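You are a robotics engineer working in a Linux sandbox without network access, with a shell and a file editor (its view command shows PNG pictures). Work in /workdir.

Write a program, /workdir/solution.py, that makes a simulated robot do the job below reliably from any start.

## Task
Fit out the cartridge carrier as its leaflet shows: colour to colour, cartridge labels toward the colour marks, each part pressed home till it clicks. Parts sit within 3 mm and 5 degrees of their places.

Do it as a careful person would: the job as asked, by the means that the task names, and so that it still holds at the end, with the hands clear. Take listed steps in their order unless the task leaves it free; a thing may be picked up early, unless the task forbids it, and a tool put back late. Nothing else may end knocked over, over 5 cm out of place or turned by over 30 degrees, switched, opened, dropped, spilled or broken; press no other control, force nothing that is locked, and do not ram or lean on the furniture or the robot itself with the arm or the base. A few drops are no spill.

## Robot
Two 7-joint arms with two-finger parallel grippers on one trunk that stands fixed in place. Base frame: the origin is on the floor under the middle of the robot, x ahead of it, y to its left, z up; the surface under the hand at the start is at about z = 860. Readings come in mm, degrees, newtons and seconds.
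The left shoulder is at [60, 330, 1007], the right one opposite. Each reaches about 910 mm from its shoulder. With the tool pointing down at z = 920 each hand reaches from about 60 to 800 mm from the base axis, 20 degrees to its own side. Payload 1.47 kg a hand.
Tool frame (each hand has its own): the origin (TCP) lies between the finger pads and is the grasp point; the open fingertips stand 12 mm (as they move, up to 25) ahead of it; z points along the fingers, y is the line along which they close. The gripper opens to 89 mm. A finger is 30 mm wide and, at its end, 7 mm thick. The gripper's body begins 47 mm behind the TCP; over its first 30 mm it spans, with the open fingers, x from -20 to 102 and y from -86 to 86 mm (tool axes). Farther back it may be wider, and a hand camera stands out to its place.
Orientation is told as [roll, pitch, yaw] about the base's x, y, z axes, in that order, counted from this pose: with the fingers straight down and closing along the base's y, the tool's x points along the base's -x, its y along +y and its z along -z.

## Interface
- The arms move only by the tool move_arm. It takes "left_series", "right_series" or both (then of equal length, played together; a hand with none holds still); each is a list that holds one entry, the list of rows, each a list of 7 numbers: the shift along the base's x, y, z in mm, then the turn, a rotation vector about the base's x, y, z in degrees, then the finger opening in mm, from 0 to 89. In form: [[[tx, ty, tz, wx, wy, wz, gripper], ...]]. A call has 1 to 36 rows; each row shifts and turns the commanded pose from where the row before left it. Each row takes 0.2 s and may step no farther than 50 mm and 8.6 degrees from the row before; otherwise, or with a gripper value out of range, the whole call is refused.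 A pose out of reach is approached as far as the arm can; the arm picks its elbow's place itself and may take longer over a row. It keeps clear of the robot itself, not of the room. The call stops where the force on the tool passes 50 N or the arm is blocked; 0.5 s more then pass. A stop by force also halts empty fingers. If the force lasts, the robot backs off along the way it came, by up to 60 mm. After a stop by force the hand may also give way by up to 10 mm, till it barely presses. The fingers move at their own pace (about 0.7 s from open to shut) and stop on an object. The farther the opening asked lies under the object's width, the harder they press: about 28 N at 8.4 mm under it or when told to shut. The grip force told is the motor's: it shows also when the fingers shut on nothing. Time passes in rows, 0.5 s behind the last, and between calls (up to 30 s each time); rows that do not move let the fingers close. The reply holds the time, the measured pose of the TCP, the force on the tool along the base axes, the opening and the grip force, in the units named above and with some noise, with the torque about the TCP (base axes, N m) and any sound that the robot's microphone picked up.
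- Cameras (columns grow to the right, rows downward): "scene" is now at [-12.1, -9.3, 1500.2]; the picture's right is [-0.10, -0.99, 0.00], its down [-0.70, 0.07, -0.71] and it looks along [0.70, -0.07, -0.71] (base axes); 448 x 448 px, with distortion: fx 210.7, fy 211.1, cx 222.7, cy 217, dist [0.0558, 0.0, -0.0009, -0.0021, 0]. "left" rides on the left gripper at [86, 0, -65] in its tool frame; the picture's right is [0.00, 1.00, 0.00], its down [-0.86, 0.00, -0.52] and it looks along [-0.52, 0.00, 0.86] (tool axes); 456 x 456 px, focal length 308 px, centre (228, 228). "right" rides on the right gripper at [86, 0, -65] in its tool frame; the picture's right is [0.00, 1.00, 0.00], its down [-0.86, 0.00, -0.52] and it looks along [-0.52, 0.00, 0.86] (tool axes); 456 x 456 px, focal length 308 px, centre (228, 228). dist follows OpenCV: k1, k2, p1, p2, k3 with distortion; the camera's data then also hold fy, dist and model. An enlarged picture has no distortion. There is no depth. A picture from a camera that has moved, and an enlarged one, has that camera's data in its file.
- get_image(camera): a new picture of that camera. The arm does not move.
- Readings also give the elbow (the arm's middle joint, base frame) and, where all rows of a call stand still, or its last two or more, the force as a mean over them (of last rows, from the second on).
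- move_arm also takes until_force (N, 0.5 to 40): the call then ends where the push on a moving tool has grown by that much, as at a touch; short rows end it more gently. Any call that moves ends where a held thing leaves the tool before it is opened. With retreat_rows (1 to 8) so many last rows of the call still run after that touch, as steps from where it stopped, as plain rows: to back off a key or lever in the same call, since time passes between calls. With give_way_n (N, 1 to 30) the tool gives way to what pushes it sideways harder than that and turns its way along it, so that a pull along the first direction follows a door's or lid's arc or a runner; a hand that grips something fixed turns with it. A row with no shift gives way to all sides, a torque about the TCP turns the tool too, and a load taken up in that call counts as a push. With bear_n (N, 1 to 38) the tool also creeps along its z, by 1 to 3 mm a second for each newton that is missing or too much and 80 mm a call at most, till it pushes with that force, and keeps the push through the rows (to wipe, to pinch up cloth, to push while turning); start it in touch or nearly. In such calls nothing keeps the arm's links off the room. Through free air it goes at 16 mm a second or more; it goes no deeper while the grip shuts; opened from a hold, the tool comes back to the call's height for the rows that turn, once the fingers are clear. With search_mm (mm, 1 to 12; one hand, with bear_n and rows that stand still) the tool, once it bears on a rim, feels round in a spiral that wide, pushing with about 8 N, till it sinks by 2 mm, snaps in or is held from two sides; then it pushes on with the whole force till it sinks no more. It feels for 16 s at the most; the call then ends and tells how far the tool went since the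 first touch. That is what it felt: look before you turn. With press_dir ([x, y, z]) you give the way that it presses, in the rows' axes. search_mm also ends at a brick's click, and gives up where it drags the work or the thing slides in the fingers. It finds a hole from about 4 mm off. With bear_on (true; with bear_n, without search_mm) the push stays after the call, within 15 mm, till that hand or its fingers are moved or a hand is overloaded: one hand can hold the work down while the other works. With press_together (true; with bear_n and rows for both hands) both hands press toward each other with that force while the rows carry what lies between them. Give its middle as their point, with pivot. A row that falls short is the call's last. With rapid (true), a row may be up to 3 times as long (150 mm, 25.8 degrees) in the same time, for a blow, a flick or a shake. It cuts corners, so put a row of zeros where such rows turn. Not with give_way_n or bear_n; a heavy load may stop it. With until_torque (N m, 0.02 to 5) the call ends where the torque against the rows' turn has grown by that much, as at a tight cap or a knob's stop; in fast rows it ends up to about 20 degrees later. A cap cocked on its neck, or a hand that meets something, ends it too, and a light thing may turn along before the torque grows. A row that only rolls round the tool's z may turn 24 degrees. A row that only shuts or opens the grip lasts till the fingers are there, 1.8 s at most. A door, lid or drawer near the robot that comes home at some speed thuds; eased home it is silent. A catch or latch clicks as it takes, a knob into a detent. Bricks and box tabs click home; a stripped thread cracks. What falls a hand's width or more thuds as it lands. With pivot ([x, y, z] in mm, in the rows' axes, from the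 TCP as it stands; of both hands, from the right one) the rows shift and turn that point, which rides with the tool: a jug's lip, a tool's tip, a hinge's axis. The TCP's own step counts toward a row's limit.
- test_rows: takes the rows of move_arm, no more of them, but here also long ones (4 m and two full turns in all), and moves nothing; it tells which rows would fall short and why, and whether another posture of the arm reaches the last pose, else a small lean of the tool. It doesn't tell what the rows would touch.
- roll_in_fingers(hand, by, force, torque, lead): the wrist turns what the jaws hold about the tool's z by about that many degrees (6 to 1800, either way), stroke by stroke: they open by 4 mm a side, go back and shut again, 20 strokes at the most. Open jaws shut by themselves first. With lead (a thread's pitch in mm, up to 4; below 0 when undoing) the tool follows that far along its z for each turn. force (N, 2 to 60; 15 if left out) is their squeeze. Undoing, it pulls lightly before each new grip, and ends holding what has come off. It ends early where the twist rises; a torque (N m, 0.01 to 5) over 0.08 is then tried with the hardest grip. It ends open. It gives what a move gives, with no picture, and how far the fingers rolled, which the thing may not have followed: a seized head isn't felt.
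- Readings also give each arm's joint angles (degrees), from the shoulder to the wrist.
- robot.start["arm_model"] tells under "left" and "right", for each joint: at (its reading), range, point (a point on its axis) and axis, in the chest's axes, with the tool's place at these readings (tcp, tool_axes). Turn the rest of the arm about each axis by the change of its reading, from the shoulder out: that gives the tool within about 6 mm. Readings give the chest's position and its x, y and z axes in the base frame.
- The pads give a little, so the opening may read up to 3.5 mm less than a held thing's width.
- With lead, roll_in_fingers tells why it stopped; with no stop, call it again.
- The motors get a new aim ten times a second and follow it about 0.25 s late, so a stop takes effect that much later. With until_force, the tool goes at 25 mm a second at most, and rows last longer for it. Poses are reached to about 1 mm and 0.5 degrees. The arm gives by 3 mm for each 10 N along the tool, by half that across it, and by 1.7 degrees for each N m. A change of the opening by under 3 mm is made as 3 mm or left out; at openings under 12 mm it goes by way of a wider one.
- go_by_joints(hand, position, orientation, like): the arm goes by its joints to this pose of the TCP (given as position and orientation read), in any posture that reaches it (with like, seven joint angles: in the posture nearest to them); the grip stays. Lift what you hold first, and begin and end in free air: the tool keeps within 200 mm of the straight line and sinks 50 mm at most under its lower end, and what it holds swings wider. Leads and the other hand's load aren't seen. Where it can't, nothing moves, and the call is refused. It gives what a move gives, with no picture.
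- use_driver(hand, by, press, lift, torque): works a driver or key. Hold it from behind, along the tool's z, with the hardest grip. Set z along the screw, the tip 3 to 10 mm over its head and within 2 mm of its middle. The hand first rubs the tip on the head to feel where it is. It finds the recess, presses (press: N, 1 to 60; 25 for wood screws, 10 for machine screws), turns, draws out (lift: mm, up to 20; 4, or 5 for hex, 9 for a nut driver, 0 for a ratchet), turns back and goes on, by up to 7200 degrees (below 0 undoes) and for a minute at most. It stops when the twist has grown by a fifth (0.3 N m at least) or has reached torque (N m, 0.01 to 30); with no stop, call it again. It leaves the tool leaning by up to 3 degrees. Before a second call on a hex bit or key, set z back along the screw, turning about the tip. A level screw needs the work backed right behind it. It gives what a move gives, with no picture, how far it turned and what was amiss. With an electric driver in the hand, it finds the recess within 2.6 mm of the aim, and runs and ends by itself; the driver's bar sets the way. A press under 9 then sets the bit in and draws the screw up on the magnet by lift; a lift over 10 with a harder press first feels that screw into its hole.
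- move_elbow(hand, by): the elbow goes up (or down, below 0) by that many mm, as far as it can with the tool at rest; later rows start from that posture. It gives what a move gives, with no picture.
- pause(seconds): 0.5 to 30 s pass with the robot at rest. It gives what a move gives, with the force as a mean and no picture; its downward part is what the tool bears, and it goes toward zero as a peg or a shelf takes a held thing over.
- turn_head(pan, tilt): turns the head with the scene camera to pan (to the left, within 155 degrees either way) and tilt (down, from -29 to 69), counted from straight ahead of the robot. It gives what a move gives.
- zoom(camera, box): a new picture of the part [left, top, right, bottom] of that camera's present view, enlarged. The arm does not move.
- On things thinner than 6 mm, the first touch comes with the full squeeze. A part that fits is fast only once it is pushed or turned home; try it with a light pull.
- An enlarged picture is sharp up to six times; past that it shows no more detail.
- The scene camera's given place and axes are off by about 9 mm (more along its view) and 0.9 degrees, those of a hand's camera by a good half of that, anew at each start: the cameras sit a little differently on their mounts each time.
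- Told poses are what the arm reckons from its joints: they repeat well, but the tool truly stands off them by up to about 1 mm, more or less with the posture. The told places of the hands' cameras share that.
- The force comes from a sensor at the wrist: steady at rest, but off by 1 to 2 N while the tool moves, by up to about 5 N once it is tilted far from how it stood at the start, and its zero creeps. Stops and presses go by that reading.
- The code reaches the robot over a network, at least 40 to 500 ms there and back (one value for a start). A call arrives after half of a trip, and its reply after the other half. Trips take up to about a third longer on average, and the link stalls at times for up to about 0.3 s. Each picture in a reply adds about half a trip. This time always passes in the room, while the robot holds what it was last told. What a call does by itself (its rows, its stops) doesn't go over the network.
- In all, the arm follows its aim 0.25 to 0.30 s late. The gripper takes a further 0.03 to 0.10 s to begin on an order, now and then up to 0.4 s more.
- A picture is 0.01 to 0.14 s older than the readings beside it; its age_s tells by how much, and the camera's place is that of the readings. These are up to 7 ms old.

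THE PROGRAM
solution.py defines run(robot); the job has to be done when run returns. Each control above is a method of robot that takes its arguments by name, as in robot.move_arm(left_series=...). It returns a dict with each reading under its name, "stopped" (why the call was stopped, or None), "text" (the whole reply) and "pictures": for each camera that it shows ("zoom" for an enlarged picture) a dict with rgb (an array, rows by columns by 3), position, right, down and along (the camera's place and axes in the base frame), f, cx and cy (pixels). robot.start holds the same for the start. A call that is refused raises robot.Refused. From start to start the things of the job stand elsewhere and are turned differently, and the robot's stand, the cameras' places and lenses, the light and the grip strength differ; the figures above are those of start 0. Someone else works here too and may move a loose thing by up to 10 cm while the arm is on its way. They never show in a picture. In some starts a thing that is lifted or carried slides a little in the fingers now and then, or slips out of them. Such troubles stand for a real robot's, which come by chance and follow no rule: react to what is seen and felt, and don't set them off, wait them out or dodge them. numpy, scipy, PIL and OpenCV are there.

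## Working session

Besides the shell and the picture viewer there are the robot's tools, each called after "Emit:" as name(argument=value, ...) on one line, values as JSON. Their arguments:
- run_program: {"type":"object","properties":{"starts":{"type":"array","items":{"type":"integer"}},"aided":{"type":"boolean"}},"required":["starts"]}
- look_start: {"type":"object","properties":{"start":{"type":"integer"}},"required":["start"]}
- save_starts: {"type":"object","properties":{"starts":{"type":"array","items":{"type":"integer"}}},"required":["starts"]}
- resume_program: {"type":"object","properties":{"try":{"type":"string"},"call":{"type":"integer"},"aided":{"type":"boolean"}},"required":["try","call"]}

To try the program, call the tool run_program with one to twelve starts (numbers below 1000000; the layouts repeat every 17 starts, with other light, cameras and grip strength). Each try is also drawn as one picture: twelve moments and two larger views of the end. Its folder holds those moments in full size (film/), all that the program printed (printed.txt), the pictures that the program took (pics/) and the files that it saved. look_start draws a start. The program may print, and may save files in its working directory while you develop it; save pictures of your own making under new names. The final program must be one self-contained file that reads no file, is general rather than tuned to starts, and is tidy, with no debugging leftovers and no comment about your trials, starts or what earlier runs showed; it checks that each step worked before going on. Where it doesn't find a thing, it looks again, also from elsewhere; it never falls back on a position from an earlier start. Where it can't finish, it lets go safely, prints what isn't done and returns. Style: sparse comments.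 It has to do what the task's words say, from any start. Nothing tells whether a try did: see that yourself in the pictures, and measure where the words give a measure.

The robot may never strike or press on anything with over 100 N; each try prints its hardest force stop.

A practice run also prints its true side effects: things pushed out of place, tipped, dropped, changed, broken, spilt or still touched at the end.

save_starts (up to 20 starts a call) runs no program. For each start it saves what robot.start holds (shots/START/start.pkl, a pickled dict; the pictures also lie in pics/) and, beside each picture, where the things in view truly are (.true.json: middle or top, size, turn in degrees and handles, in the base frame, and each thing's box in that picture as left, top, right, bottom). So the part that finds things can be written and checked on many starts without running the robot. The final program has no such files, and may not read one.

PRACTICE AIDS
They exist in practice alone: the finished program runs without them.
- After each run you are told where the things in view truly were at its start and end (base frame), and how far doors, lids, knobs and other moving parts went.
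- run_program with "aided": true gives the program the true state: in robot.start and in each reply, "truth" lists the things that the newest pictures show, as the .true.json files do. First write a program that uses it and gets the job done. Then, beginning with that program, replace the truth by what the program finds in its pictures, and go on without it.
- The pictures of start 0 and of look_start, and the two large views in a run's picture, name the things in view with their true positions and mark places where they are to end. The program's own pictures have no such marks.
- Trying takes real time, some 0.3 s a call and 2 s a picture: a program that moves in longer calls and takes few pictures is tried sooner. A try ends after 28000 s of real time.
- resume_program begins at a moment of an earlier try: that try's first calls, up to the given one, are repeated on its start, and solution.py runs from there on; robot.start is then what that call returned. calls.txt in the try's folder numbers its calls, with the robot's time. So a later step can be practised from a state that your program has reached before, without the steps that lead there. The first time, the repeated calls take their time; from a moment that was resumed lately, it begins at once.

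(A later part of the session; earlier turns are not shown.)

```bash
cd /workdir; cat src/70_job.py
```

```text
# ---------------------------------------------------------------- the job

SURFACE = 860
# Heights over its seat from which each kind of part is aimed, from which it is lowered by feel, and where it has entered.
HEIGHTS = {'head': (45, 12, 4.5), 'sensor': (30, 14, 6), 'cartridge': (58, 24, 14), 'connector': (30, 13, 5.5),
           'bar': (30, 14, 6.5)}


class Job:
    def __init__(self, robot):
        self.robot = robot
        self.left, self.right = self.arms = Arm(robot, 'left'), Arm(robot, 'right')
        self.bench = Bench(frame(None, [600, 0, SURFACE - TABLE_TOP]))
        self.working = self.trouble = None

    # ---- moving

    def travel(self, arm, T, q=None):
        """Up, across and down to T, in a posture like q."""
        if self.working not in (None, arm):
            self.park(self.working)
        self.working = arm
        q = arm.kin.solve(T[None], self.bench)[0][0] if q is None else q
        room, shapes = Room(self.bench, arm.load and arm.load.part), arm.shapes()
        via = detour(self.bench.carrier, arm.T[:3, 3], T[:3, 3]) if arm.load else ()
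        arm.go(room.route(shapes, straight(arm.T, T, arm.spin_to(q), via), 30 if arm.load else 60) + [T])
        if not arm.at(T) or (not arm.load and np.abs(arm.q - q).max() > 0.9):
            arm.go(room.route(shapes, [arm.T], 135))
            arm.by_joints(room.route(shapes, [T], 135)[0], q)
            arm.go(room.route(shapes, [T], 60) + [T])
        if not arm.at(T):
            raise Trouble('the arm falls short')

    def park(self, arm):
        self.working = arm
        self.travel(arm, frame(tool_axes(180), [330, 420 * arm.side, self.bench.table + 260]))
        self.working = None

    def look(self, arm, p, far, zoom, yaw=None, unlike=(), part=None):
        """A picture of the place p, best from the side that yaw names and from another than the views unlike."""
        out = unit((p - arm.kin.point[0]) * [1, 1, 0])
        options = [(turn(np.cross(out, Z), lean) @ tool_axes(a), a, lean)
                   for lean in (0, 12, 25, 40) for a in range(0, 360, 30)]
        poses = np.array([frame(R, p - R @ apply(CAMERA, far * Z)) for R, _, _ in options])
        q, cost = arm.kin.solve(poses, self.bench)
        room, others = Room(self.bench), self.bench.around(p, part)
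        ring = p + 8 * np.array([X, -X, Y, -Y])
        for i in np.flatnonzero(np.isfinite(cost)):
            eye = apply(poses[i], CAMERA[:3, 3])
            ray = unit(eye - p)
            steep = np.degrees(np.arccos(ray[2]))
            cost[i] += max(20 - steep, steep - 40, 0) / 3 + options[i][2] / 25
            cost[i] += np.abs(q[i] - arm.q).sum() / 4 if yaw is None else abs((options[i][1] - yaw + 180) % 360 - 180) / 10
            cost[i] += sum(max(0.6 - norm(ray - unit(v.T[:3, 3] - p)), 0) * 20 for v in unlike)
            if part:
                cost[i] += 8 * sum(s.hides(apply(inverse(T), eye), apply(inverse(T), ring)).mean() for s, T in others)
        for i in np.argsort(cost):
            if np.isfinite(cost[i]) and room.clearance(hand(89), poses[i], 30) > 20:
                if arm.asked < 89:
                    arm.grip(89)
                self.travel(arm, poses[i], q[i])
                return arm.picture(zoom, p if zoom > 1.2 else None)
        raise Trouble('no view of the place')

    def nearer(self, p):
        return self.left if p[1] > 20 else self.right

    # ---- finding things

    def find_board(self):
        for pan, tilt in ((0, 45), (-25, 45), (25, 45), (0, 55)):
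            self.robot.turn_head(pan=pan, tilt=tilt)
            picture = self.robot.zoom(camera='scene', box=[64, 44, 384, 364])['pictures']['zoom']
            score, T = sight_board(View(picture, None, np.eye(4), 0), SURFACE - TABLE_TOP)
            if score > 0.3:
                return T
        raise Trouble('the board is not in sight')

    def set_up(self):
        """Finds the carrier, and with it and the fingers how the hand cameras really sit."""
        bench, sightings, tips = self.bench, [], {}
        for arm in self.arms:
            self.park(arm)
        board = self.find_board()
        guesses = [board @ frame(turn(Z, a)) @ frame(None, [*-BOARD, 0]) for a in (0, 180)]
        bench.carrier = guesses[0]
        for arm in self.arms:
            arm.mount, enough = np.eye(4), len(sightings) + 3
            for side, far in ((180, 280), (-90, 270), (0, 290), (90, 300), (150, 330), (-30, 250)):
                if len(sightings) == enough:
                    break
                view = self.look(arm, apply(bench.carrier, 25 * Z), far, 1.21 if guesses else 1.6, side * arm.side)
                if arm.hand not in tips:
                    arm.grip(36)
                    share, p = sight_fingers(arm.picture(1.7, apply(arm.T, 12 * Z)))
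                    if share > 0.38:
                        tips[arm.hand], arm.mount = p, frame(None, apply(inverse(CAMERA), 12 * Z) - p)
                        view.T = view.told @ arm.mount
                rough = [register(CARRIER, T, view, 75)[0] for T in guesses] or [bench.carrier]
                T, share = max((register(CARRIER, T, view, 14) for T in rough), key=lambda t: t[1])
                if share > 0.33:
                    sightings.append((view, T))
                    if guesses:
                        bench.carrier, guesses = frame(turn(Z, lean_and_yaw(T @ frame(DOWN))[1]), T[:3, 3]), []
        if guesses:
            raise Trouble('the carrier is not in sight')
        mounts, carrier, agreeing = calibrate(sightings, bench.carrier, tips)
        if any(agreeing.count(arm.hand) < 2 for arm in self.arms):
            raise Trouble('the views of the carrier disagree')
        bench.carrier, bench.table = carrier, carrier[2, 3] + TABLE_TOP
        for arm in self.arms:
            arm.mount = mounts[arm.hand]
        return True

    def survey(self):
        views = []
        for arm in sorted(self.arms, key=lambda a: a is not self.working):
            for x, y, yaw in ((-10, 20, 180), (-10, 250, 180), (-50, 250, 0), (-50, 20, 0), (-230, 130, 0)):
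                p = apply(self.bench.carrier, [x, 15 + y * arm.side, 0])
                views.append(self.bench.study(self.look(arm, p, 330, 1.1, yaw)))
        self.bench.find_cloths(views)
        self.bench.take_stock(views)
        return views

    def inspect(self, part):
        """A close look from several sides at where the part should be; tells whether it is there."""
        bench, p, views = self.bench, part.centre(), []
        arm = self.working if self.working and abs(p[1]) < 90 and p[0] < 550 else self.nearer(p)
        others, levels = bench.around(p, part), bench.levels(p, 12)
        while len(views) < 3:
            views.append(bench.study(self.look(arm, p, 205, 1.2 if part.kind == 'bar' else 2, None, views, part)))
            score, T = Finder(part, views, others).recognise(p, 20, levels)
            if len(views) > 1 and score > 0.65:
                break
            if score < 0.2 and all(norm(q - p) > 30 + r for q, r in Tumbled(part, views, others).glimpses(p[2] - 6)):
                return False
        else:
            odd, U = Tumbled(part, views, others).recognise(p, 0, levels)
            score, T = max((score, T), (odd - 0.1, U), key=first)
        if score < 0.3:
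            return False
        part.T = bench.lay_flat(part, T)
        for other in bench.neighbours(part, 65):
            score, T = Finder(other, views, bench.around(p, other)).settle(other.T)
            if score > 0.6:
                other.T = T
        return True

    def seek(self, part, views):
        """Inspects whatever may be the part in these pictures, and tells whether it is found."""
        found = self.bench.search(part, views)
        if all(score < 0.55 for score, _ in found):
            found += [(score - 0.2, T) for score, T in self.bench.search(part, views, Tumbled)]
        for _, part.T in sorted(found, key=first, reverse=True)[:4]:
            if self.inspect(part):
                return True
        part.T = None

    def locate(self, part):
        bench = self.bench
        if part.T is not None:
            p, views = part.centre(), []
            if apply(part.T, part.shape.corners)[:, 2].min() < bench.level(p) + 12 and self.inspect(part):
                return
            p[2] = bench.level(p)
            for _ in range(3 if CARRIER.depth(apply(inverse(bench.carrier), p[None]))[0] < 80 else 2):
                views.append(bench.study(self.look(self.nearer(p), p, 320, 1, None, views)))
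            if self.seek(part, views):
                return
        if not self.seek(part, self.survey()):
            raise Trouble('it is not to be found')

    # ---- handling

    def plan(self, part, ignoring=(), **options):
        return choose_grasp(part, Room(self.bench, part, *ignoring), self.arms, **options)

    def blocker(self, part):
        """A neighbour that is in the way of every grasp and can be taken itself."""
        near = self.bench.neighbours(part, 130)
        for n in range(1, len(near) + 1):
            if self.plan(part, near[:n]):
                return next((other for other in near[:n][::-1] + near[n:] if self.plan(other, aims=['shift'])), None)

    def pick(self, grasp):
        arm, part, bench = grasp.arm, grasp.part, self.bench
        self.travel(arm, way_in(grasp.T)[0], grasp.q)
        p = part.centre()
        view = bench.study(arm.picture(1 if part.kind == 'bar' else 1.6, p))
        finder = Finder(part, [view], bench.around(p, part))
        T = fit(part.shape, part.T, [view], [2, 2, 0.3, 0.3, 0.3, 1], finder.others)[0]
        there = max(finder.cover(T), 0) / 2 + finder.detail(T) > 0.2 and norm(part.centre(T) - p) < 3
        if not there and (part.doubted is None or norm(part.doubted - p) > 3):
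            part.doubted = p
            raise Trouble('it is not where it was')
        goal = shifted(grasp.T, (part.centre(T) - p) * [there, there, 0])
        arm.grip(grasp.opening)
        if not arm.follow(way_in(goal)[1:2], until_force=8)['stopped']:
            arm.follow([shifted(goal, 4 * Z)], until_force=6)
        part.missed.append(goal)
        if norm(arm.T[:3, 3] - goal[:3, 3]) > 6:
            raise Trouble('something is in the way of the fingers')
        feel = part.kind == 'connector' and grasp.aim != 'fit' and part.T[2, 2] < 0.9
        if arm.follow([shifted(goal, -1.5 * feel * Z)], step=0.8, until_force=4)['stopped']:
            arm.follow([shifted(arm.T, 0.6 * Z)])
        held = inverse(arm.T) @ goal @ grasp.held
        arm.grip(0)
        if not grasp.width - 5 < arm.width < grasp.width + 2:
            raise Trouble('the grip missed')
        part.missed.pop()
        grasp.held, arm.load = shifted(held, [0, grasp.held[1, 3] - held[1, 3], 0]), grasp
        by_shelf = apply(inverse(bench.carrier), p)[0] > 130
        arm.go(way_in(arm.T)[1::-1] if by_shelf else [shifted(arm.T, 30 * Z)])

    def check_hold(self, grasp):
        arm, part = grasp.arm, grasp.part
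        view = arm.picture(np.clip(90 / part.size.max(), 1, 2.6), apply(arm.T, part.centre(grasp.held)))
        share, held = sight_held(part.shape, grasp.held, view)
        if share > 0.3:
            grasp.held = held
        return share > 0.3

    def put_down(self, grasp, T, q, spot):
        arm = grasp.arm
        self.travel(arm, shifted(T, 25 * Z), q)
        before = grasp.held
        self.check_hold(grasp)
        slid = np.clip(gap(before, grasp.held)[4], -5, 20) if grasp.aim == 'stand' else 0
        T = set_on(grasp, T[:3, :3] @ turn(Y, -slid * (abs(slid) > 3)), spot)
        if not arm.follow([shifted(T, 4 * Z)], step=4, until_force=4)['stopped']:
            arm.follow([shifted(T, -5 * Z)], step=0.8, until_force=3)
        if grasp.rolls:
            arm.follow([shifted(arm.T, 0.8 * Z)])
        arm.grip(grasp.release)
        if grasp.rolls:
            arm.follow([shifted(arm.T, -12 * arm.T[:3, 2])], step=3)
        arm.follow(way_in(arm.T)[1::-1], step=15)

    def shove(self, part):
        arm, T, q, way = choose_shove(part, Room(self.bench, part), self.arms)
        part.was.append(part.centre())
        self.travel(arm, shifted(T, 50 * Z), q)
        arm.grip(0)
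        if arm.follow([T], step=3, until_force=4)['stopped']:
            arm.follow([shifted(arm.T, 0.7 * Z)])
        if arm.T[2, 3] < T[2, 3] + 2:
            arm.follow([shifted(T, way + max(arm.T[2, 3] - T[2, 3], 0) * Z)], step=2.5, until_force=5)
            part.T = shifted(part.T, 0.8 * gap(T, arm.T)[:3] * [1, 1, 0])
        arm.follow([shifted(arm.T, -way / 10), shifted(arm.T, 50 * Z - way / 10)], step=10)

    def aim(self, grasp, height):
        """Brings the held part to this height over its seat, by pictures of both."""
        arm, part, bench = grasp.arm, grasp.part, self.bench
        seated = [(p.shape, bench.pose(p)) for p in bench.parts if p.seated]
        self.check_hold(grasp)
        seen, share = fit(CARRIER, bench.carrier, [arm.picture()], [2, 2, 1, 0.1, 0.1, 1],
                          seated + [(part.shape, arm.T @ grasp.held)])
        goal = seen @ part.seat @ inverse(grasp.held)
        arm.follow([shifted(goal, (arm.T - goal)[2, 3] * Z)])
        arm.follow([shifted(goal, height * Z)], until_force=6)
        return goal

    def press(self, grasp, goal):
        """Lowers the part by feel and presses it till it clicks."""
        arm, entered = grasp.arm, goal[2, 3] + HEIGHTS[grasp.part.kind][2]
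        arm.follow([shifted(goal, -2 * Z)], step=2.5, until_force=3)
        if arm.T[2, 3] > entered:
            arm.bear(8, 6, give_way_n=2)
        if arm.T[2, 3] > entered:
            arm.bear(11, 3, search_mm=4)
        if arm.T[2, 3] < entered:
            arm.bear(23, 14, give_way_n=2)
        if arm.T[2, 3] < entered and not arm.clicked:
            arm.bear(28, 14, give_way_n=2)

    def insert(self, grasp):
        arm, part, bench = grasp.arm, grasp.part, self.bench
        high, low, _ = HEIGHTS[part.kind]
        for _ in range(3):
            self.travel(arm, shifted(bench.carrier @ part.seat @ inverse(grasp.held), high * Z))
            goal = self.aim(grasp, low)
            arm.clicked, free = False, arm.weigh()
            self.press(grasp, goal)
            if not arm.clicked:
                # A light pull: the carrier comes along with a part that is fast.
                arm.follow([shifted(arm.T, 5 * Z)], step=1.5)
                if arm.weigh() < free - 0.9 or arm.clicked:
                    self.press(grasp, goal)
                    arm.clicked |= arm.T[2, 3] < goal[2, 3] + 2
            part.seated = arm.clicked
            if part.seated:
                arm.grip(grasp.width + 4)
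            arm.follow([shifted(arm.T, (goal[2, 3] + high - arm.T[2, 3]) * Z)], step=15)
            if part.seated:
                return
        raise Trouble('it does not go home')

    def advance(self, part):
        """One step toward the part's seat: it is fitted or stood up, or it or a neighbour is moved."""
        self.locate(part)
        grasp = self.plan(part)
        other = None if grasp else self.blocker(part)
        if other:
            self.locate(other)
            grasp = self.plan(other, aims=['stand', 'shift'])
        if not grasp:
            self.shove(part)
        elif grasp.aim == 'fit':
            self.pick(grasp)
            self.insert(grasp)
        else:
            grasp.part.was.append(grasp.part.centre())
            place = choose_place(grasp, Room(self.bench, grasp.part), self.arms)
            self.pick(grasp)
            self.put_down(grasp, *place)
        return part.seated

    def recover(self):
        """Empties the working hand and lifts it clear."""
        arm = self.working
        if arm and arm.load:
            grasp = arm.load
            grasp.aim, grasp.q = 'shift', arm.q
            self.put_down(grasp, *choose_place(grasp, Room(self.bench, grasp.part), self.arms))
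        elif arm:
            if arm.asked < arm.width - 1:
                arm.grip(arm.width + 6)
            arm.follow([shifted(arm.T, 40 * Z)], step=15)

    def withdraw(self):
        for arm in sorted(self.arms, key=lambda a: a is not self.working):
            self.park(arm)
        return True

    def persist(self, step, tries):
        """Repeats a step, clearing up after each trouble, until it tells that it is done."""
        for _ in range(tries):
            try:
                if self.trouble:
                    self.recover()
                self.trouble = None
                if step():
                    return True
            except (Trouble, self.robot.Refused) as error:
                self.trouble = error
        return False

    def run(self):
        parts = self.bench.parts
        if self.persist(self.set_up, 3):
            for part in parts:
                if not self.persist(lambda: self.advance(part), 20):
                    break
        missing, reason = [p.name for p in parts if not p.seated], self.trouble
        if not self.persist(self.withdraw, 3):
            print('The hands could not be withdrawn:', self.trouble)
        print(f'Not fitted: {", ".join(missing)} ({reason}).' if missing else 'Every part clicked home.')


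def run(robot):
    Job(robot).run()
```

```bash
cd /workdir; cat src/10_geom.py src/20_models.py src/45_bench.py
```

```text
import copy
from functools import cached_property, lru_cache
from itertools import permutations

import cv2
import numpy as np
from scipy.optimize import least_squares
from scipy.spatial.transform import Rotation

X, Y, Z = np.eye(3)
DOWN = np.diag([-1.0, 1.0, -1.0])
CORNERS = np.array(list(np.ndindex(2, 2, 2)), bool)


# ---------------------------------------------------------------- geometry

def frame(R=None, p=(0, 0, 0)):
    T = np.eye(4)
    if R is not None:
        T[:3, :3] = R
    T[:3, 3] = p
    return T


def inverse(T):
    return frame(T[:3, :3].T, -T[:3, :3].T @ T[:3, 3])


def apply(T, P):
    return np.asarray(P, float) @ T[:3, :3].T + T[:3, 3]


def turn(axis, degrees=1.0):
    return Rotation.from_rotvec(np.asarray(axis, float) * degrees, degrees=True).as_matrix()


def turn_between(Ra, Rb):
    return Rotation.from_matrix(Rb[:3, :3] @ Ra[:3, :3].T).as_rotvec(degrees=True)


def shifted(T, d):
    return frame(T[:3, :3], T[:3, 3] + d)


def nudged(T, x):
    """T shifted by x[:3] mm and turned by x[3:] degrees about its own origin, in base axes."""
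    return frame(turn(x[3:6]) @ T[:3, :3], T[:3, 3] + x[:3])


def gap(A, B):
    return np.r_[B[:3, 3] - A[:3, 3], turn_between(A, B)]


def norm(v):
    return np.linalg.norm(v, axis=-1)


def unit(v):
    return v / np.maximum(norm(v), 1e-9)[..., None]


def first(pair):
    return pair[0]


def square(xs, ys=None, z=0):
    """A level grid of points, rows along y."""
    return np.stack(np.meshgrid(xs, xs if ys is None else ys, [z]), -1)[:, :, 0]


def tool_axes(yaw=0.0, pitch=0.0, roll=0.0):
    return Rotation.from_euler('xyz', [roll, pitch, yaw], degrees=True).as_matrix() @ DOWN


class Shape:
    """Boxes (x0, x1, y0, y1, z0, z1), upright cones (x, y, z0, z1, r0, r1) and painted rectangles."""

    def __init__(self, boxes=(), cones=(), paint=(), bevel=0.0, step=1.5, pale=False):
        b = np.array(boxes, float).reshape(-1, 3, 2)
        self.lo, self.hi = b.min(2), b.max(2)
        self.cones = np.array(cones, float).reshape(-1, 6)
        self.paint, self.bevel, self.step, self.pale = paint, bevel, step, pale
        self.colour = 'white' if pale else None
        ring = np.array([[np.cos(t), np.sin(t), 0] for t in np.arange(12) * np.pi / 6])
        self.hulls = [np.where(CORNERS, hi, lo) for lo, hi in zip(self.lo, self.hi)]
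        self.hulls += [np.r_[[x, y, z0] + r0 * ring, [x, y, z1] + r1 * ring] for x, y, z0, z1, r0, r1 in self.cones]
        self.corners = np.vstack(self.hulls)

    @cached_property
    def skin(self):
        """Points all over the surface."""
        P, step = self.hulls[len(self.lo):], 3 * max(self.step, 1.2)
        for lo, hi in zip(self.lo, self.hi):
            axes = [np.linspace(a, b, int((b - a) / step) + 2) for a, b in zip(lo, hi)]
            grid = np.stack(np.meshgrid(*axes), -1).reshape(-1, 3)
            P.append(grid[((grid == lo) | (grid == hi)).any(1)])
        P = np.vstack(P)
        return P[self.depth(P) > -0.1]

    def depth(self, P):
        """Distance from the surface, below zero inside."""
        q = np.maximum(self.lo - P[:, None], P[:, None] - self.hi)
        d = [norm(np.maximum(q, 0)) + np.minimum(q.max(2), 0)]
        for x, y, z0, z1, r0, r1 in self.cones:
            r = np.interp(P[:, 2], [z0, z1], [r0, r1])
            q = np.c_[norm(P[:, :2] - [x, y]) - r, np.maximum(z0 - P[:, 2], P[:, 2] - z1)]
            d.append((norm(np.maximum(q, 0)) + np.minimum(q.max(1), 0))[:, None])
        return np.hstack(d).min(1)

    def hides(self, eye, P, grow=-0.05):
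        """Which of the points P this shape hides from the eye."""
        D = P - eye
        D[np.abs(D) < 1e-9] = 1e-9
        a, b = (self.lo - grow - eye) / D[:, None], (self.hi + grow - eye) / D[:, None]
        enter, leave = np.minimum(a, b).max(2), np.maximum(a, b).min(2)
        hit = ((enter < leave) & (enter < 1) & (leave > 0)).any(1)
        for x, y, z0, z1, r0, r1 in self.cones:
            o = eye[:2] - [x, y]
            qa, qb = (D[:, :2] ** 2).sum(1), D[:, :2] @ o
            disc = qb ** 2 - qa * (o @ o - (min(r0, r1) + grow) ** 2)
            root = np.sqrt(np.maximum(disc, 0))
            a, b = (z0 - grow - eye[2]) / D[:, 2], (z1 + grow - eye[2]) / D[:, 2]
            enter = np.maximum((-qb - root) / qa, np.minimum(a, b))
            leave = np.minimum((-qb + root) / qa, np.maximum(a, b))
            hit |= (disc > 0) & (enter < leave) & (enter < 1) & (leave > 0)
        return hit

    @cached_property
    def edges(self):
        """Rows of point, direction, the two faces' normals and bevel."""
        rows = []

        def line(a, b, n1, n2, bevel):
            n = max(1, int((norm(b - a) - 1) / self.step))
            for s in (np.arange(n) + 1) / (n + 1):
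                rows.append(np.r_[a + s * (b - a), unit(b - a), n1, n2, bevel])

        for lo, hi in zip(self.lo, self.hi):
            for i, j, m in ((0, 1, 2), (1, 2, 0), (2, 0, 1)):
                for sj, sm in ((-1, -1), (-1, 1), (1, -1), (1, 1)):
                    a = lo.copy()
                    a[j], a[m] = (lo, hi)[sj > 0][j], (lo, hi)[sm > 0][m]
                    n1, n2 = sj * np.eye(3)[j], sm * np.eye(3)[m]
                    line(a, a + (hi - lo) * np.eye(3)[i], n1, n2, self.bevel)
        for x, y, z0, z1, r0, r1 in self.cones:
            for z, r, cap in ((z0, r0, -Z), (z1, r1, Z)):
                for t in np.linspace(0, 2 * np.pi, max(12, int(6.3 * r / self.step)), endpoint=False):
                    out = np.array([np.cos(t), np.sin(t), 0])
                    side = unit(out + Z * (r0 - r1) / (z1 - z0))
                    rows.append(np.r_[[x, y, z] + r * out, np.cross(Z, out), side, cap, 0])
        E = np.array(rows)
        free = [self.depth(E[:, :3] + 0.2 * E[:, i:i + 3] - 0.1 * E[:, j:j + 3]) > 0
                for i, j in ((6, 9), (9, 6))]
        rows = list(E[free[0] & free[1]])
        for corners, n in self.paint:
            corners = np.array(corners, float)
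            for a, b in zip(corners, np.roll(corners, 1, 0)):
                line(a, b, n, n, 0)
        return np.array(rows)

    def outline(self, eye):
        """The edge points seen from the eye: point, direction, outward normal, on the silhouette, of a lit top."""
        E = self.edges
        P, D, n1, n2 = E[:, :3], E[:, 3:6], E[:, 6:9], E[:, 9:12]
        v = unit(eye - P)
        f1, f2 = (n1 * v).sum(1), (n2 * v).sum(1)
        rim = (f1 > 0) != (f2 > 0)
        out = unit(np.cross(D, v))
        out *= np.sign((out * (n1 + n2)).sum(1))[:, None]
        P = P + E[:, 12:13] * (np.where(rim[:, None], out, unit(n1 + n2)) - n1 - n2)
        keep = (np.maximum(f1, f2) > 0.02) & (rim | (np.minimum(f1, f2) > 0.08))
        lit = self.pale & (np.maximum(n1[:, 2], n2[:, 2]) > 0.9)
        out = np.where(rim[:, None], out, (n1 + n2) * [1, 1, 0])
        rows = [np.c_[P, D, out, rim, lit][keep]]
        probe = [(E[:, :3] + 0.05 * (n1 + n2))[keep]]
        for x, y, z0, z1, r0, r1 in self.cones:
            o = eye[:2] - [x, y]
            reach = (r0 + (r1 - r0) * (eye[2] - z0) / (z1 - z0)) / max(norm(o), 1e-6)
            if abs(reach) > 0.97 or z1 - z0 < 2:
                continue
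            s = np.linspace(0, 1, int((z1 - z0) / self.step) + 2)[1:-1, None]
            for side in (-1, 1):
                t = np.arctan2(o[1], o[0]) + side * np.arccos(reach)
                n = np.array([np.cos(t), np.sin(t), 0])
                a, b = [x, y, z0] + r0 * n, [x, y, z1] + r1 * n
                rows.append(np.c_[a + s * (b - a), np.tile(np.r_[unit(b - a), n, 1, 0], (len(s), 1))])
                probe.append(a + s * (b - a) + 0.05 * n)
        return np.vstack(rows)[~self.hides(eye, np.vstack(probe))]


# ---------------------------------------------------------------- the hand, the carrier and the parts

def tip(opening):
    """How far the fingertips stand ahead of the TCP."""
    return np.sqrt(55.0 ** 2 - (opening / 2 - 9) ** 2) - 29.9


def fingers(opening):
    t, y = tip(opening), opening / 2
    parts = [(15, 0, 7, 39, 0), (8, 7, 13.5, 52, 9), (8, 3, 20, 56, 38), (15, 5, 24, 90, 42), (8, 5, 60, 90, 52)]
    return Shape([(-w, w, s * (y + a), s * (y + b), t - z0, t - z1) for s in (-1, 1) for w, a, b, z0, z1 in parts])


def finger_lines(opening):
    """The fingers' outline as the hand's camera sees it, in the form of Shape.outline."""
    lines = [((15.86, 6.85, -6), (15.86, 6.85, -15), -Y), ((15.65, 2.5, -2.72), (15.65, 6.5, -2.72), -X - Z),
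             ((10, 0, -1.82), (-10, 0, -1.82), Y), ((-14.32, 0, -7), (-14.32, 0, -33), Y),
             ((6.2, 8.5, -10.22), (6.2, 12, -10.22), -X - Z), ((8.02, 13.78, -19), (8.02, 13.78, -36), -Y)]
    return np.array([np.r_[(p + [0, opening / 2, tip(opening)]) * m, unit(np.subtract(b, a)) * m, n * m, 1, 1]
                     for m in np.array([[1, 1, 1], [1, -1, 1]]) for a, b, n in lines for p in np.linspace(a, b, 12)])


@lru_cache(100)
def hand(opening):
    """The room that the gripper, its camera and the wrist take up."""
    t, y = tip(opening), opening / 2
    steps = [(8.5, 0, 3), (11.5, 3, 7), (14.5, 7, 16), (18.5, 16, 26), (24, 26, 40), (30, 40, 50), (38, 50, 70),
             (53 - opening / 9, 58 + opening / 10, 100)]
    return Shape([(-15, 15, s * y, s * (y + thick), t - a, t - b) for s in (-1, 1) for thick, a, b in steps]
                 + [(-25, 25, -50, 50, -47, -70), (-38, 38, -50, 50, -70, -110), (-56, -30, -18, 18, -79, -116),
                    (25, 104, -22, 22, -47, -100), (-46, 46, -46, 46, -110, -250)])


def walls(x, y, dx, dy, z0, z1, t=3):
    return [(x - dx - t, x - dx, y - dy - t, y + dy + t, z0, z1), (x + dx, x + dx + t, y - dy - t, y + dy + t, z0, z1),
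            (x - dx, x + dx, y - dy - t, y - dy, z0, z1), (x - dx, x + dx, y + dy, y + dy + t, z0, z1)]


# Carrier axes: from the middle of its underside, x away from the colour marks, y toward the black slot.
SLOTS = {'black': 57, 'grey': 32, 'blue': 11, 'pink': -10, 'yellow': -31}
FLOOR, LEDGE, WALL, POST = 3, 20, 39, 64.5
CARRIER = Shape(
    [(-37, 37, -95, 95, 0, FLOOR)] + walls(-5, 15, 25.5, 55.5, FLOOR, WALL)
    + walls(-5, 15, 14.4, 22.4, FLOOR, 9) + walls(-5, -77, 8.4, 10.4, FLOOR, 12)
    + [(x, x + 6, -40.5, 70.5, FLOOR, LEDGE) for x in (-30.5, 14.5)]
    + [(x, x + 6, y - 1, y + 1, LEDGE, 37.5) for x in (-30.5, 14.5) for y in (-20.5, 0.5, 21.5, 42.5)]
    + [(-23, -11, y - 6, y + 6, FLOOR, POST) for y in (-52, 82)],
    [(-17, y, *c) for y in (-52, 82) for c in ((POST, 73, 3, 3), (73, 74, 3, 2))], bevel=0.4, step=2.0, pale=True)

NEST = Shape([(a * 38, a * 43, b * 81, b * 101, 0, 9) for a in (-1, 1) for b in (-1, 1)]
             + [(x, x + 20, b * 96, b * 101, 0, 9) for x in (-43, -10, 23) for b in (-1, 1)]
             + [(38, 43, -10, 10, 0, 9), (26, 36, -58, 92, FLOOR, 15)])
BOARD, BOARD_SIZE, TABLE_TOP = np.array([-25, 15]), np.array([125, 310]), -6
RIM = Shape(walls(*BOARD, *BOARD_SIZE - 4, TABLE_TOP, 3.5, 4))
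SHELF = Shape([(200, 400, -700, 700, 62, 400)])
SHELF_EDGE = np.linspace([200, -700, 62], [200, 700, 62], 200)

# Parts have the carrier's axes when seated, and their origin in the middle of their underside.
NIPPLE = 13.0
HALF_TURNS = [np.eye(3)] + [turn(a, 180) for a in (X, Y, Z)]


class Part:
    """rests: the ways its body can lie; flips: turns that leave its body's outline as it is."""

    def __init__(self, kind, colour, shape, seat, rests, flips=HALF_TURNS[:1], face=None):
        self.kind, self.colour, self.shape, shape.colour = kind, colour, shape, colour
        self.name = f'{colour} {kind}'
        self.seat, self.rests, self.flips = frame(None, seat), rests, flips
        self.face = face or shape
        self.size = np.ptp(shape.corners, axis=0)
        self.middle = Z * (22 if kind == 'cartridge' else self.size[2] / 2)
        self.small = self.size.max() < 30
        self.T, self.seated, self.doubted = None, False, None
        self.was, self.missed = [], []

    def centre(self, T=None):
        return apply(self.T if T is None else T, self.middle)


def cartridge(colour):
    t = 13 if colour == 'black' else 9
    body = [(-25, 25, -t, t, 0, 44)]
    shape = Shape(body, [(NIPPLE, 0, 44, 51, 3.5, 3.5), (NIPPLE, 0, 51, 52, 3.5, 2.7)], bevel=0.4)
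    return Part('cartridge', colour, shape, (-5, SLOTS[colour], LEDGE), [turn(X, 90), np.eye(3), turn(Y, 90)],
                HALF_TURNS, Shape(body))


def connector(colour):
    steps = (0, 13, 6.5, 6.5), (13, 14, 6.5, 5.7), (14, 18, 2.1, 2.1), (18, 25, 2.9, 1.8)
    return Part('connector', colour, Shape(cones=[(0, 0, *s) for s in steps], step=0.8),
                (NIPPLE - 5, SLOTS[colour], LEDGE + 44), [turn(X, 94), turn(X, 63), np.eye(3)])


def circle(y, z, r):
    return [(r * np.cos(t), y + r * np.sin(t), z) for t in np.arange(16) * np.pi / 8]


def kit():
    """The parts in the leaflet's order."""
    label = [([(-12.2, -20.3, 16), (12.2, -20.3, 16), (12.2, 20.3, 16), (-12.2, 20.3, 16)], Z)]
    head = Shape([(-14, 14, -22, 22, 0, 16)], paint=label + [(circle(7.5 * i, 16, 2.3), Z) for i in range(-2, 3)], bevel=0.6)
    seams = [([(s * 8, -10, 16), (s * 8, 10, 16)], s * X) for s in (-1, 1)]
    sensor = Shape([(-8, 8, -10, 10, 0, 16), (-8, -2, -10, 10, 16, 24), (2, 8, -10, 10, 16, 24)],
                   paint=seams, bevel=0.4, step=1.0)
    holes = [(circle(y, z, 3.5), Z * np.sign(z - 6)) for y in (-67, 67) for z in (0, 12)]
    bar = Shape([(-7, 7, -76, 76, 0, 12)], paint=holes, bevel=0.4, step=2.5)
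    return ([Part('head', 'amber', head, (-5, 15, FLOOR), [np.eye(3)],
                  face=Shape([(-12.2, 12.2, -20.3, 20.3, 15, 16)])),
             Part('sensor', 'orange', sensor, (-5, -77, FLOOR), [turn(Y, 90), np.eye(3), turn(X, 90)], HALF_TURNS[:2],
                  Shape([(-8, 8, -10, 10, 0, 24)]))]
            + [cartridge(c) for c in SLOTS] + [connector(c) for c in SLOTS]
            + [Part('bar', 'white', bar, (-17, 15, POST), [np.eye(3)], [np.eye(3), turn(Y, 90)])])


class Bench:
    """What is known to lie where."""

    def __init__(self, carrier):
        self.carrier = carrier
        self.table = carrier[2, 3] + TABLE_TOP
        self.parts = kit()
        self.cloths = []

    def level(self, P):
        return self.table - TABLE_TOP * (off_board(apply(inverse(self.carrier), P)) < 0)

    def levels(self, p, radius):
        out = off_board(apply(inverse(self.carrier), p))
        return [self.table - TABLE_TOP] * int(out < radius) + [self.table] * int(out > -radius)

    def pose(self, part):
        return self.carrier @ part.seat if part.seated else part.T

    def others(self, *but):
        placed = [(p.shape, self.pose(p)) for p in self.parts if p not in but and self.pose(p) is not None]
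        return placed + [(cloth, self.carrier) for cloth in self.cloths]

    def around(self, p, *but):
        return [(shape, T) for shape, T in self.others(*but) + [(CARRIER, self.carrier)]
                if shape.depth(apply(inverse(T), p[None]))[0] < 130]

    def neighbours(self, part, reach):
        """The loose parts near this one, the nearest first."""
        loose = [(norm(p.centre() - part.centre()), p) for p in self.parts if p is not part and not p.seated and p.T is not None]
        return [p for far, p in sorted(loose, key=first) if far < reach]

    def lay_flat(self, part, T):
        """The pose with a face that nearly lies on the ground laid right on it."""
        if part.kind == 'bar' and T[2, 2] < -0.5:
            T = T @ frame(turn(Y, 180), 2 * part.middle)
        i = np.abs(T[2, :3]).argmax()
        up = T[:3, i] * np.sign(T[2, i])
        if part.kind == 'connector' and abs(T[2, 2]) < 0.5:
            up = unit(Z - (T[2, 2] + 0.06) * T[:3, 2])
        if up[2] < 0.998:
            return T
        R = turn(np.degrees(np.cross(up, Z))) @ T[:3, :3]
        flat = frame(R, part.centre(T) - R @ part.middle)
        corners = apply(flat, part.shape.corners)
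        drop = (corners[:, 2] - self.level(corners)).min()
        return shifted(flat, -drop * Z) if abs(drop) < 2 else T

    def study(self, view):
        view.colours = Colours(view, self.carrier)
        return view

    def find_cloths(self, views):
        xs, ys = np.arange(-360, 220, 5), np.arange(-620, 620, 5)
        grid = apply(self.carrier, np.stack(np.meshgrid(xs, ys, [4], indexing='ij'), -1)[:, :, 0])
        seen = teal = 0
        for v in views:
            uv = v.project(grid)
            k = sample(v.colours.open, uv) * v.within(uv)
            seen, teal = seen + k, teal + k * sample(np.uint8(v.colours.cloth), uv)
        count, labels, stats, _ = cv2.connectedComponentsWithStats(np.uint8(teal > 0.4 * seen))
        self.cloths = []
        for i in [i for i in range(1, count) if stats[i, 4] > 80]:
            hull = cv2.fillConvexPoly(np.zeros(labels.shape, np.uint8), cv2.convexHull(cv2.findNonZero(np.uint8(labels == i))), 1)
            boxes = []
            for top, inset in ((20, 1), (55, 11)):
                inner = cv2.erode(hull, np.ones((inset, inset), np.uint8))
                for j in range(0, len(xs), 4):
                    y = ys[inner[j:j + 4].any(0)]
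                    if len(y):
                        boxes.append((xs[j] - 5, xs[j] + 20, y[0] - 6, y[-1] + 6, TABLE_TOP, top))
            self.cloths.append(Shape(boxes, step=4))

    def search(self, part, views, finder=Finder):
        """Scores and poses of whatever may be the part in these pictures, the likeliest first."""
        found = []
        for p, radius in finder(part, views, self.others(part)).glimpses(self.table + 3)[:8 if finder is Finder else 3]:
            rays = [unit(v.T[:3, 3] - p) for v in views]
            rank = [v.scale(p) * v.clear(p[None] + 5 * Z, [(CARRIER, self.carrier)] * (finder is Finder))[0]
                    * (0.4 if ray[2] > 0.975 else 1) for v, ray in zip(views, rays)]
            use = [views[i] for i in np.argsort(rank)[::-1][:3] if rank[i] > 0]
            if use and all(score < 0.72 for score, _ in found):
                score, T = finder(part, use, self.around(p, part)).recognise(p, radius, self.levels(p, 12))
                found.append((score - np.clip(off_board(apply(inverse(self.carrier), p)) / 1000 - 0.05, 0, 0.2), T))
        return sorted((t for t in found if t[0] > 0.22), key=first, reverse=True)

    def take_stock(self, views):
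        loose = [p for p in self.parts if not p.seated]
        for part in loose:
            part.T = None
        for part in sorted(loose, key=lambda p: (p.kind == 'connector', p.colour in ('black', 'grey'), -p.size[0] * p.size[1])):
            part.T = next((T for _, T in self.search(part, views)), None)
```

```bash
cd /workdir; cat dev/debug.py dev/inject.py dev/tools.py dev/sum.sh dev/lg.sh dev/resume.sh; ls runs | tail -30
```

```text
# ---- debug wrapper (dev only)
import pickle, time, traceback
np.set_printoptions(suppress=True, precision=1, linewidth=200)
LOG = open('log.txt', 'w'); N = [0]; T0 = time.time(); CALLS = [0]; SIM=[0]
def log(*a): print('[%d %.0f]' % (CALLS[0], SIM[0]), *a, file=LOG, flush=True)
class Spy:
    def __init__(s, r): s.r = r; s.start = r.start; s.Refused = r.Refused
    def __getattr__(s, k):
        f = getattr(s.r, k)
        def g(**a):
            try: out = f(**a)
            except s.Refused as e: log('   REFUSED', k, str(e)[:200]); raise
            CALLS[0] += 1; SIM[0] = out.get('time', SIM[0])
            if k == 'move_arm' and (out['stopped'] or 'heard' in out['text'] or 'short' in out['text'] or VERBOSE[0]):
                h = 'left' if 'left_series' in a else 'right'
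                extra = [l for l in out['text'].splitlines() if not l.startswith(('left_', 'right_', 'chest', 'head,', 'head pan', 'time', 'left joints', 'right joints', 'truth'))]
                log('   move', h[0], {x: a[x] for x in a if 'series' not in x}, np.array(out[h + '_position']), 'F', np.array(out[h + '_ft_force']), 'w', out[h + '_width'], 'g', out[h + '_grip_force'], '|', ' '.join(extra)[:260])
            TR[0] = out.get('truth', TR[0]) if out.get('pictures') else TR[0]
            if k == 'go_by_joints': log('   by_joints', a['hand'], np.array(a['position']))
            return out
        return g
VERBOSE = [False]; TR = [None]
def tname(p): return {'head':'print head','sensor':'strip sensor','bar':'clamp bar'}.get(p.kind) or (p.colour+(' tube connector' if p.kind=='connector' else ' cartridge'))
def true_of(part, T):
    th = TR[0]; th = th.get('things', th) if isinstance(th, dict) else th
    for t in th or []:
        if t['name'] == tname(part): return 'true-est %s tilt %s/%.0f' % (np.array(t['centre']) - apply(T, Z * part.size[2] / 2), t.get('tilt'), np.degrees(np.arccos(np.clip(T[2, 2], -1, 1))))
    return ''
def show(x):
    if isinstance(x, Part): return x.name
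    if isinstance(x, Arm): return x.hand
    if isinstance(x, Grasp): return '<%s %s %s w%d o%s at %s lean %.0f yaw %.0f>' % (x.aim, x.part.name, x.arm and x.arm.hand, x.width, x.opening, x.T[:3, 3], norm(lean_and_yaw(x.T)[0]), lean_and_yaw(x.T)[1])
    if isinstance(x, np.ndarray) and x.shape == (4, 4): return 'T%s z%s' % (x[:3, 3], np.round(x[:3, 2], 2).tolist())
    if isinstance(x, (tuple, list)): return '(' + ', '.join(show(v) for v in x[:6]) + ')'
    if isinstance(x, (float, np.floating)): return '%.2f' % x
    if isinstance(x, (Room, View)): return ''
    return str(x)
def trace(owner, name, pre=False, post=True, verbose=False):
    f = getattr(owner, name) if not isinstance(owner, dict) else owner[name]
    def g(*a, **k):
        b = a if isinstance(owner, dict) else a[1:]
        if pre: log(name, *[show(x) for x in b])
        old = VERBOSE[0]; VERBOSE[0] = verbose or old
        try: r = f(*a, **k)
        except Trouble as e:
            if not getattr(e, 'told', 0): log('TROUBLE in', name, e); e.told = 1
            raise
        finally: VERBOSE[0] = old
        if post: log(' ', name, *([] if pre else [show(x) for x in b if isinstance(x, Part)]), '->', show(r))
        return r
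    if isinstance(owner, dict): owner[name] = g
    else: setattr(owner, name, g)
def snapshot():
    j = JOB[0]; b = j.bench
    return dict(mounts={a.hand: a.mount for a in j.arms}, asked={a.hand: a.asked for a in j.arms}, working=j.working and j.working.hand,
                carrier=b.carrier, parts={p.name: (p.T, p.seated) for p in b.parts}, cloths=[np.stack([c.lo, c.hi], 2).reshape(-1, 6) for c in b.cloths],
                load={a.hand: a.load and dict(aim=a.load.aim, part=a.load.part.name, T=a.load.T, width=a.load.width, held=a.load.held) for a in j.arms})
def restore(j, s):
    b = j.bench; b.carrier = s['carrier']; b.table = b.carrier[2, 3] + TABLE_TOP
    b.cloths = [Shape(c, step=4) for c in s['cloths']]
    for p in b.parts: p.T, p.seated = s['parts'][p.name]
    for a in j.arms:
        a.mount, a.asked, l = s['mounts'][a.hand], s['asked'][a.hand], s['load'][a.hand]
        if a.hand == s['working']: j.working = a
        if l:
            a.load = Grasp(l['aim'], next(p for p in b.parts if p.name == l['part']), np.eye(4), l['T'], l['width']); a.load.held, a.load.arm = l['held'], a
_picture = Arm.picture
def picture(self, *a, **k):
    v = _picture(self, *a, **k); N[0] += 1
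    b = JOB[0].bench
    pickle.dump(dict(rgb=v.rgb, position=v.told[:3,3], right=v.told[:3,0], down=v.told[:3,1], along=v.told[:3,2], f=v.f, cx=v.c[0]+.5, cy=v.c[1]+.5, hand=self.hand, width=self.width, T=self.T, mount=self.mount, carrier=b.carrier, truth=TR[0], call=CALLS[0], state=snapshot(), load=self.load and (self.load.part.name, self.load.held, self.load.aim), parts={p.name: (p.T, p.seated) for p in b.parts}), open('v%03d.pkl' % N[0], 'wb'))
    log('   pic', N[0], self.hand[0]); return v
Arm.picture = picture
_fit = fit
def fit(shape, T, views, *a, **k):
    U, m = _fit(shape, T, views, *a, **k)
    if VERBOSE[0] and shape is CARRIER: log('   fit carrier', '%.2f' % m, np.round(gap(T, U), 2).tolist())
    return U, m
_sh = sight_held
def sight_held(shape, held, view):
    m, H = _sh(shape, held, view); part = next(p for p in JOB[0].bench.parts if p.shape is shape)
    log('   held pic', N[0], '%.2f' % m, part.centre(H) - part.centre(held), gap(held, H)[3:], true_of(part, view.tool @ H)); return m, H
_ins = Job.inspect
def inspect(self, part):
    r = _ins(self, part); log('  inspect', part.name, r, 'pic', N[0], part.centre(), np.round(part.T[:3, 2], 1).tolist(), true_of(part, part.T)); return r
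Job.inspect = inspect
_read = Arm.read
def read(self, reply):
    load = getattr(self, 'load', None)
    try: return _read(self, reply)
    except Trouble: log('  SLIP', load.part.name, load.aim, 'part at', load.part.centre(), 'tool y', np.round(self.T[:3,1],2).tolist(), 'z', np.round(self.T[:3,2],2).tolist(), 'secs since grip %.1f' % (SIM[0] - GRIP[0])); raise
    finally:
        if not load: GRIP[0] = SIM[0]
Arm.read = read; GRIP = [0]
_press = Job.press
def press(self, grasp, goal):
    r = _press(self, grasp, goal); log('  PRESS', grasp.part.name, grasp.arm.clicked, 'off goal', gap(goal, grasp.arm.T)); return r
Job.press = press
for n in ('find_board', 'blocker', 'set_up'): trace(Job, n)
for n in ('survey', 'locate', 'pick', 'put_down', 'travel', 'recover', 'shove'): trace(Job, n, n != 'travel', False)
trace(Job, 'advance', False, False)
trace(Job, 'insert', True, False, True)
trace(Finder, 'recognise')
_tr = Tumbled.recognise
def tr(self, *a):
    s, T = _tr(self, *a); log('  tumbled', self.part.name, 'pic', N[0], len(self.views), '%.2f' % s, self.part.centre(T), true_of(self.part, T)); return s, T
Tumbled.recognise = tr
_se = Bench.search
def se(self, part, views, finder=Finder):
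    r = _se(self, part, views, finder); log('  search', finder.__name__, part.name, ' '.join('%.2f %s' % (s, np.int32(part.centre(T))) for s, T in r[:3])); return r
Bench.search = se
for n in ('register', 'sight_fingers', 'choose_place', 'choose_shove'): trace(globals(), n)
JOB = [None]
def MAIN(job): job.run()
def run(robot):
    JOB[0] = job = Job(Spy(robot))
    try: MAIN(job)
    except Exception: log(traceback.format_exc()); print(traceback.format_exc()[-400:])
    print('seated', sum(p.seated for p in job.bench.parts), 'calls', CALLS[0], 'sim', SIM[0], 'real %.0f' % (time.time() - T0))
_weigh = Arm.weigh
def weigh(self):
    r = _weigh(self); log('   weigh', r); return r
Arm.weigh = weigh
RNG = [None]; DROPPED = set(); STAGE = [None]
_go = Arm.go
def go(self, poses):
    g = self.load
    if g and STAGE[0] == 'insert' and g.part.name not in DROPPED and len(poses) > 6:
        DROPPED.add(g.part.name)
        if RNG[0].random() < {'bar': 1, 'head': 0.8, 'sensor': 0.6}.get(g.part.kind, 0.3):
            k = len(poses) - int(RNG[0].integers(3, 8))
            _go(self, poses[:max(k, 1)]); self.let_go(); self.asked = min(89., g.width + 25.)
            _go(self, poses[max(k, 1):max(k, 1) + 1]); g.part.T = self.T @ g.held
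            log('  INJECT', g.part.name, apply(inverse(JOB[0].bench.carrier), g.part.centre()))
            raise Trouble('injected slip')
    return _go(self, poses)
Arm.go = go
_insert = Job.insert
def insert(self, g):
    STAGE[0] = 'insert'
    try: _insert(self, g)
    finally: STAGE[0] = None
Job.insert = insert
def MAIN(job):
    RNG[0] = np.random.default_rng(int(abs(job.right.T[:3, 3]).sum() * 10) + SEED)
    job.persist(job.set_up, 3)
    for part in job.bench.parts:
        if not job.persist(lambda: job.advance(part), 9): log('GIVEN UP', part.name, job.trouble); print('given up', part.name, job.trouble)
    job.persist(job.withdraw, 3)
SEED = 0
import pickle, glob, sys, json, time
np.set_printoptions(suppress=True, precision=2, linewidth=200)
def load(f): return pickle.load(open(f,'rb'))
def draw(view, items, scale=2, others=()):
    im = cv2.resize(view.rgb[:,:,::-1], None, fx=scale, fy=scale, interpolation=cv2.INTER_CUBIC)
    for shape,T in items:
        O = view.outline(shape,T,[o for o in list(items)+list(others) if o[1] is not T])
        for u in (view.project(apply(T,O[:,:3]))+0.5)*scale-0.5:
            cv2.circle(im,(int(u[0]*16),int(u[1]*16)),16,(255,255,0),-1,cv2.LINE_AA,4)
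    return im
sys.path.insert(0,'/workdir/dev')
from mont import mont
class Fake:
    def __init__(s, n=0): s.start=load(f'/workdir/shots/{n}/start.pkl')
def V(f, M=None):
    p=load(f); return View(p,p['hand'],np.eye(4) if M is None else M[p['hand']],p['width'])
def truth(s):
    T={}
    for c in ('scene','left','right'):
        for t in json.load(open(f'/workdir/shots/{s}/pics/000_{c}.true.json'))['things']: T.setdefault(t['name'],t)
    return T
def tname(p): return {'head':'print head','sensor':'strip sensor','bar':'clamp bar'}.get(p.kind) or (p.colour+(' tube connector' if p.kind=='connector' else ' cartridge'))
def VV(run, i):
    p=load(f'/workdir/runs/{run}/v{i:03d}.pkl'); v=View(p,p['hand'],p['mount'],p['width']); v.p=p; return v
def bench_of(v):
    b=Bench(v.p['carrier'])
    for q in b.parts: q.T,q.seated=v.p['parts'][q.name]
    return b
#!/bin/bash
# sum.sh NNN [regex] : troubles of a batch
for d in /workdir/runs/$1_*; do echo "== $(basename $d)"; grep -E "${2:-TROUBLE|SLIP|INJECT|REFUSED|Trace|GIVEN|\] shove|PRESS.*False}" $d/log.txt | grep -v 'slipped out\|injected slip' | sed -e 's/tool y.*secs/secs/' -e 's/TROUBLE in //' -e 's/^\[\([0-9]*\) [0-9]*\] */\1 /' -e 's/  */ /g' | cut -c1-${W:-70} | awk '{k=$0; sub(/^[0-9]* /,"",k); if(k==p){c++} else {if(c)printf " x%d", c+1; c=0; printf "%s%s", (NR>1?"; ":""), $0}; p=k} END{if(c)printf " x%d", c+1; print ""}'; done
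#!/bin/bash
# lg.sh RUN [from] [to] : compact log
grep -v ' pic [0-9]* [lr]$' /workdir/runs/$1/log.txt | grep -v -e recognise -e ' register ' | awk -v a=${2:-0} -v b=${3:-99999} '{n=substr($1,2)+0} /^\[/{last=n} last>=a && last<=b' | sed -e 's/stopped in row \([0-9]*\) ([a-z]* hand): the force on the tool changed.*/TOUCH/' -e "s/{'until_force': \([0-9]*\)}/uf\1/" -e "s/{'bear_n': \([0-9]*\), 'search_mm.*\]}/search\1/" -e 's/; the commanded pose.*//' -e 's/  */ /g' | cut -c1-${W:-200}
#!/bin/bash
# resume.sh RUN PIC BODYFILE : build a solution.py that restores the state at that picture and runs BODY (def go(job)); prints the call number
cd /workdir; python3 - "$@" <<'P'
import sys,pickle,base64
run,pic,body=sys.argv[1:4]
p=pickle.load(open(f'runs/{run}/v{int(pic):03d}.pkl','rb'))
s=p.get('state') or dict(mounts={'left':p['mount'],'right':p['mount']},asked={h:(0 if p['load'] and h==p['hand'] else 89) for h in ('left','right')},working=p['hand'],carrier=p['carrier'],parts=p['parts'],cloths=[],load={'left':None,'right':None})
open('/tmp/extra.py','w').write(f"import base64\nSTATE=pickle.loads(base64.b64decode({base64.b64encode(pickle.dumps(s))!r}))\n"+open(body).read()+f"\ndef MAIN(job):\n    restore(job, STATE); CALLS[0]={p.get('call',0)}; go(job)\n")
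print('resume at call',p.get('call'))
P
dev/build.sh /tmp/extra.py >/dev/null
cat src/*.py dev/debug.py /tmp/extra.py > solution.py
015_start11
015_start12
015_start13
015_start14
015_start15
015_start2
015_start3
015_start5
015_start7
015_start8
015_start9
016_start11
016_start4
016_start6
017_start1
017_start2
017_start3
017_start5
017_start7
017_start8
017_start9
018_start0
019_start0
020_start27
020_start28
020_start29
020_start30
020_start31
020_start32
020_start33
```

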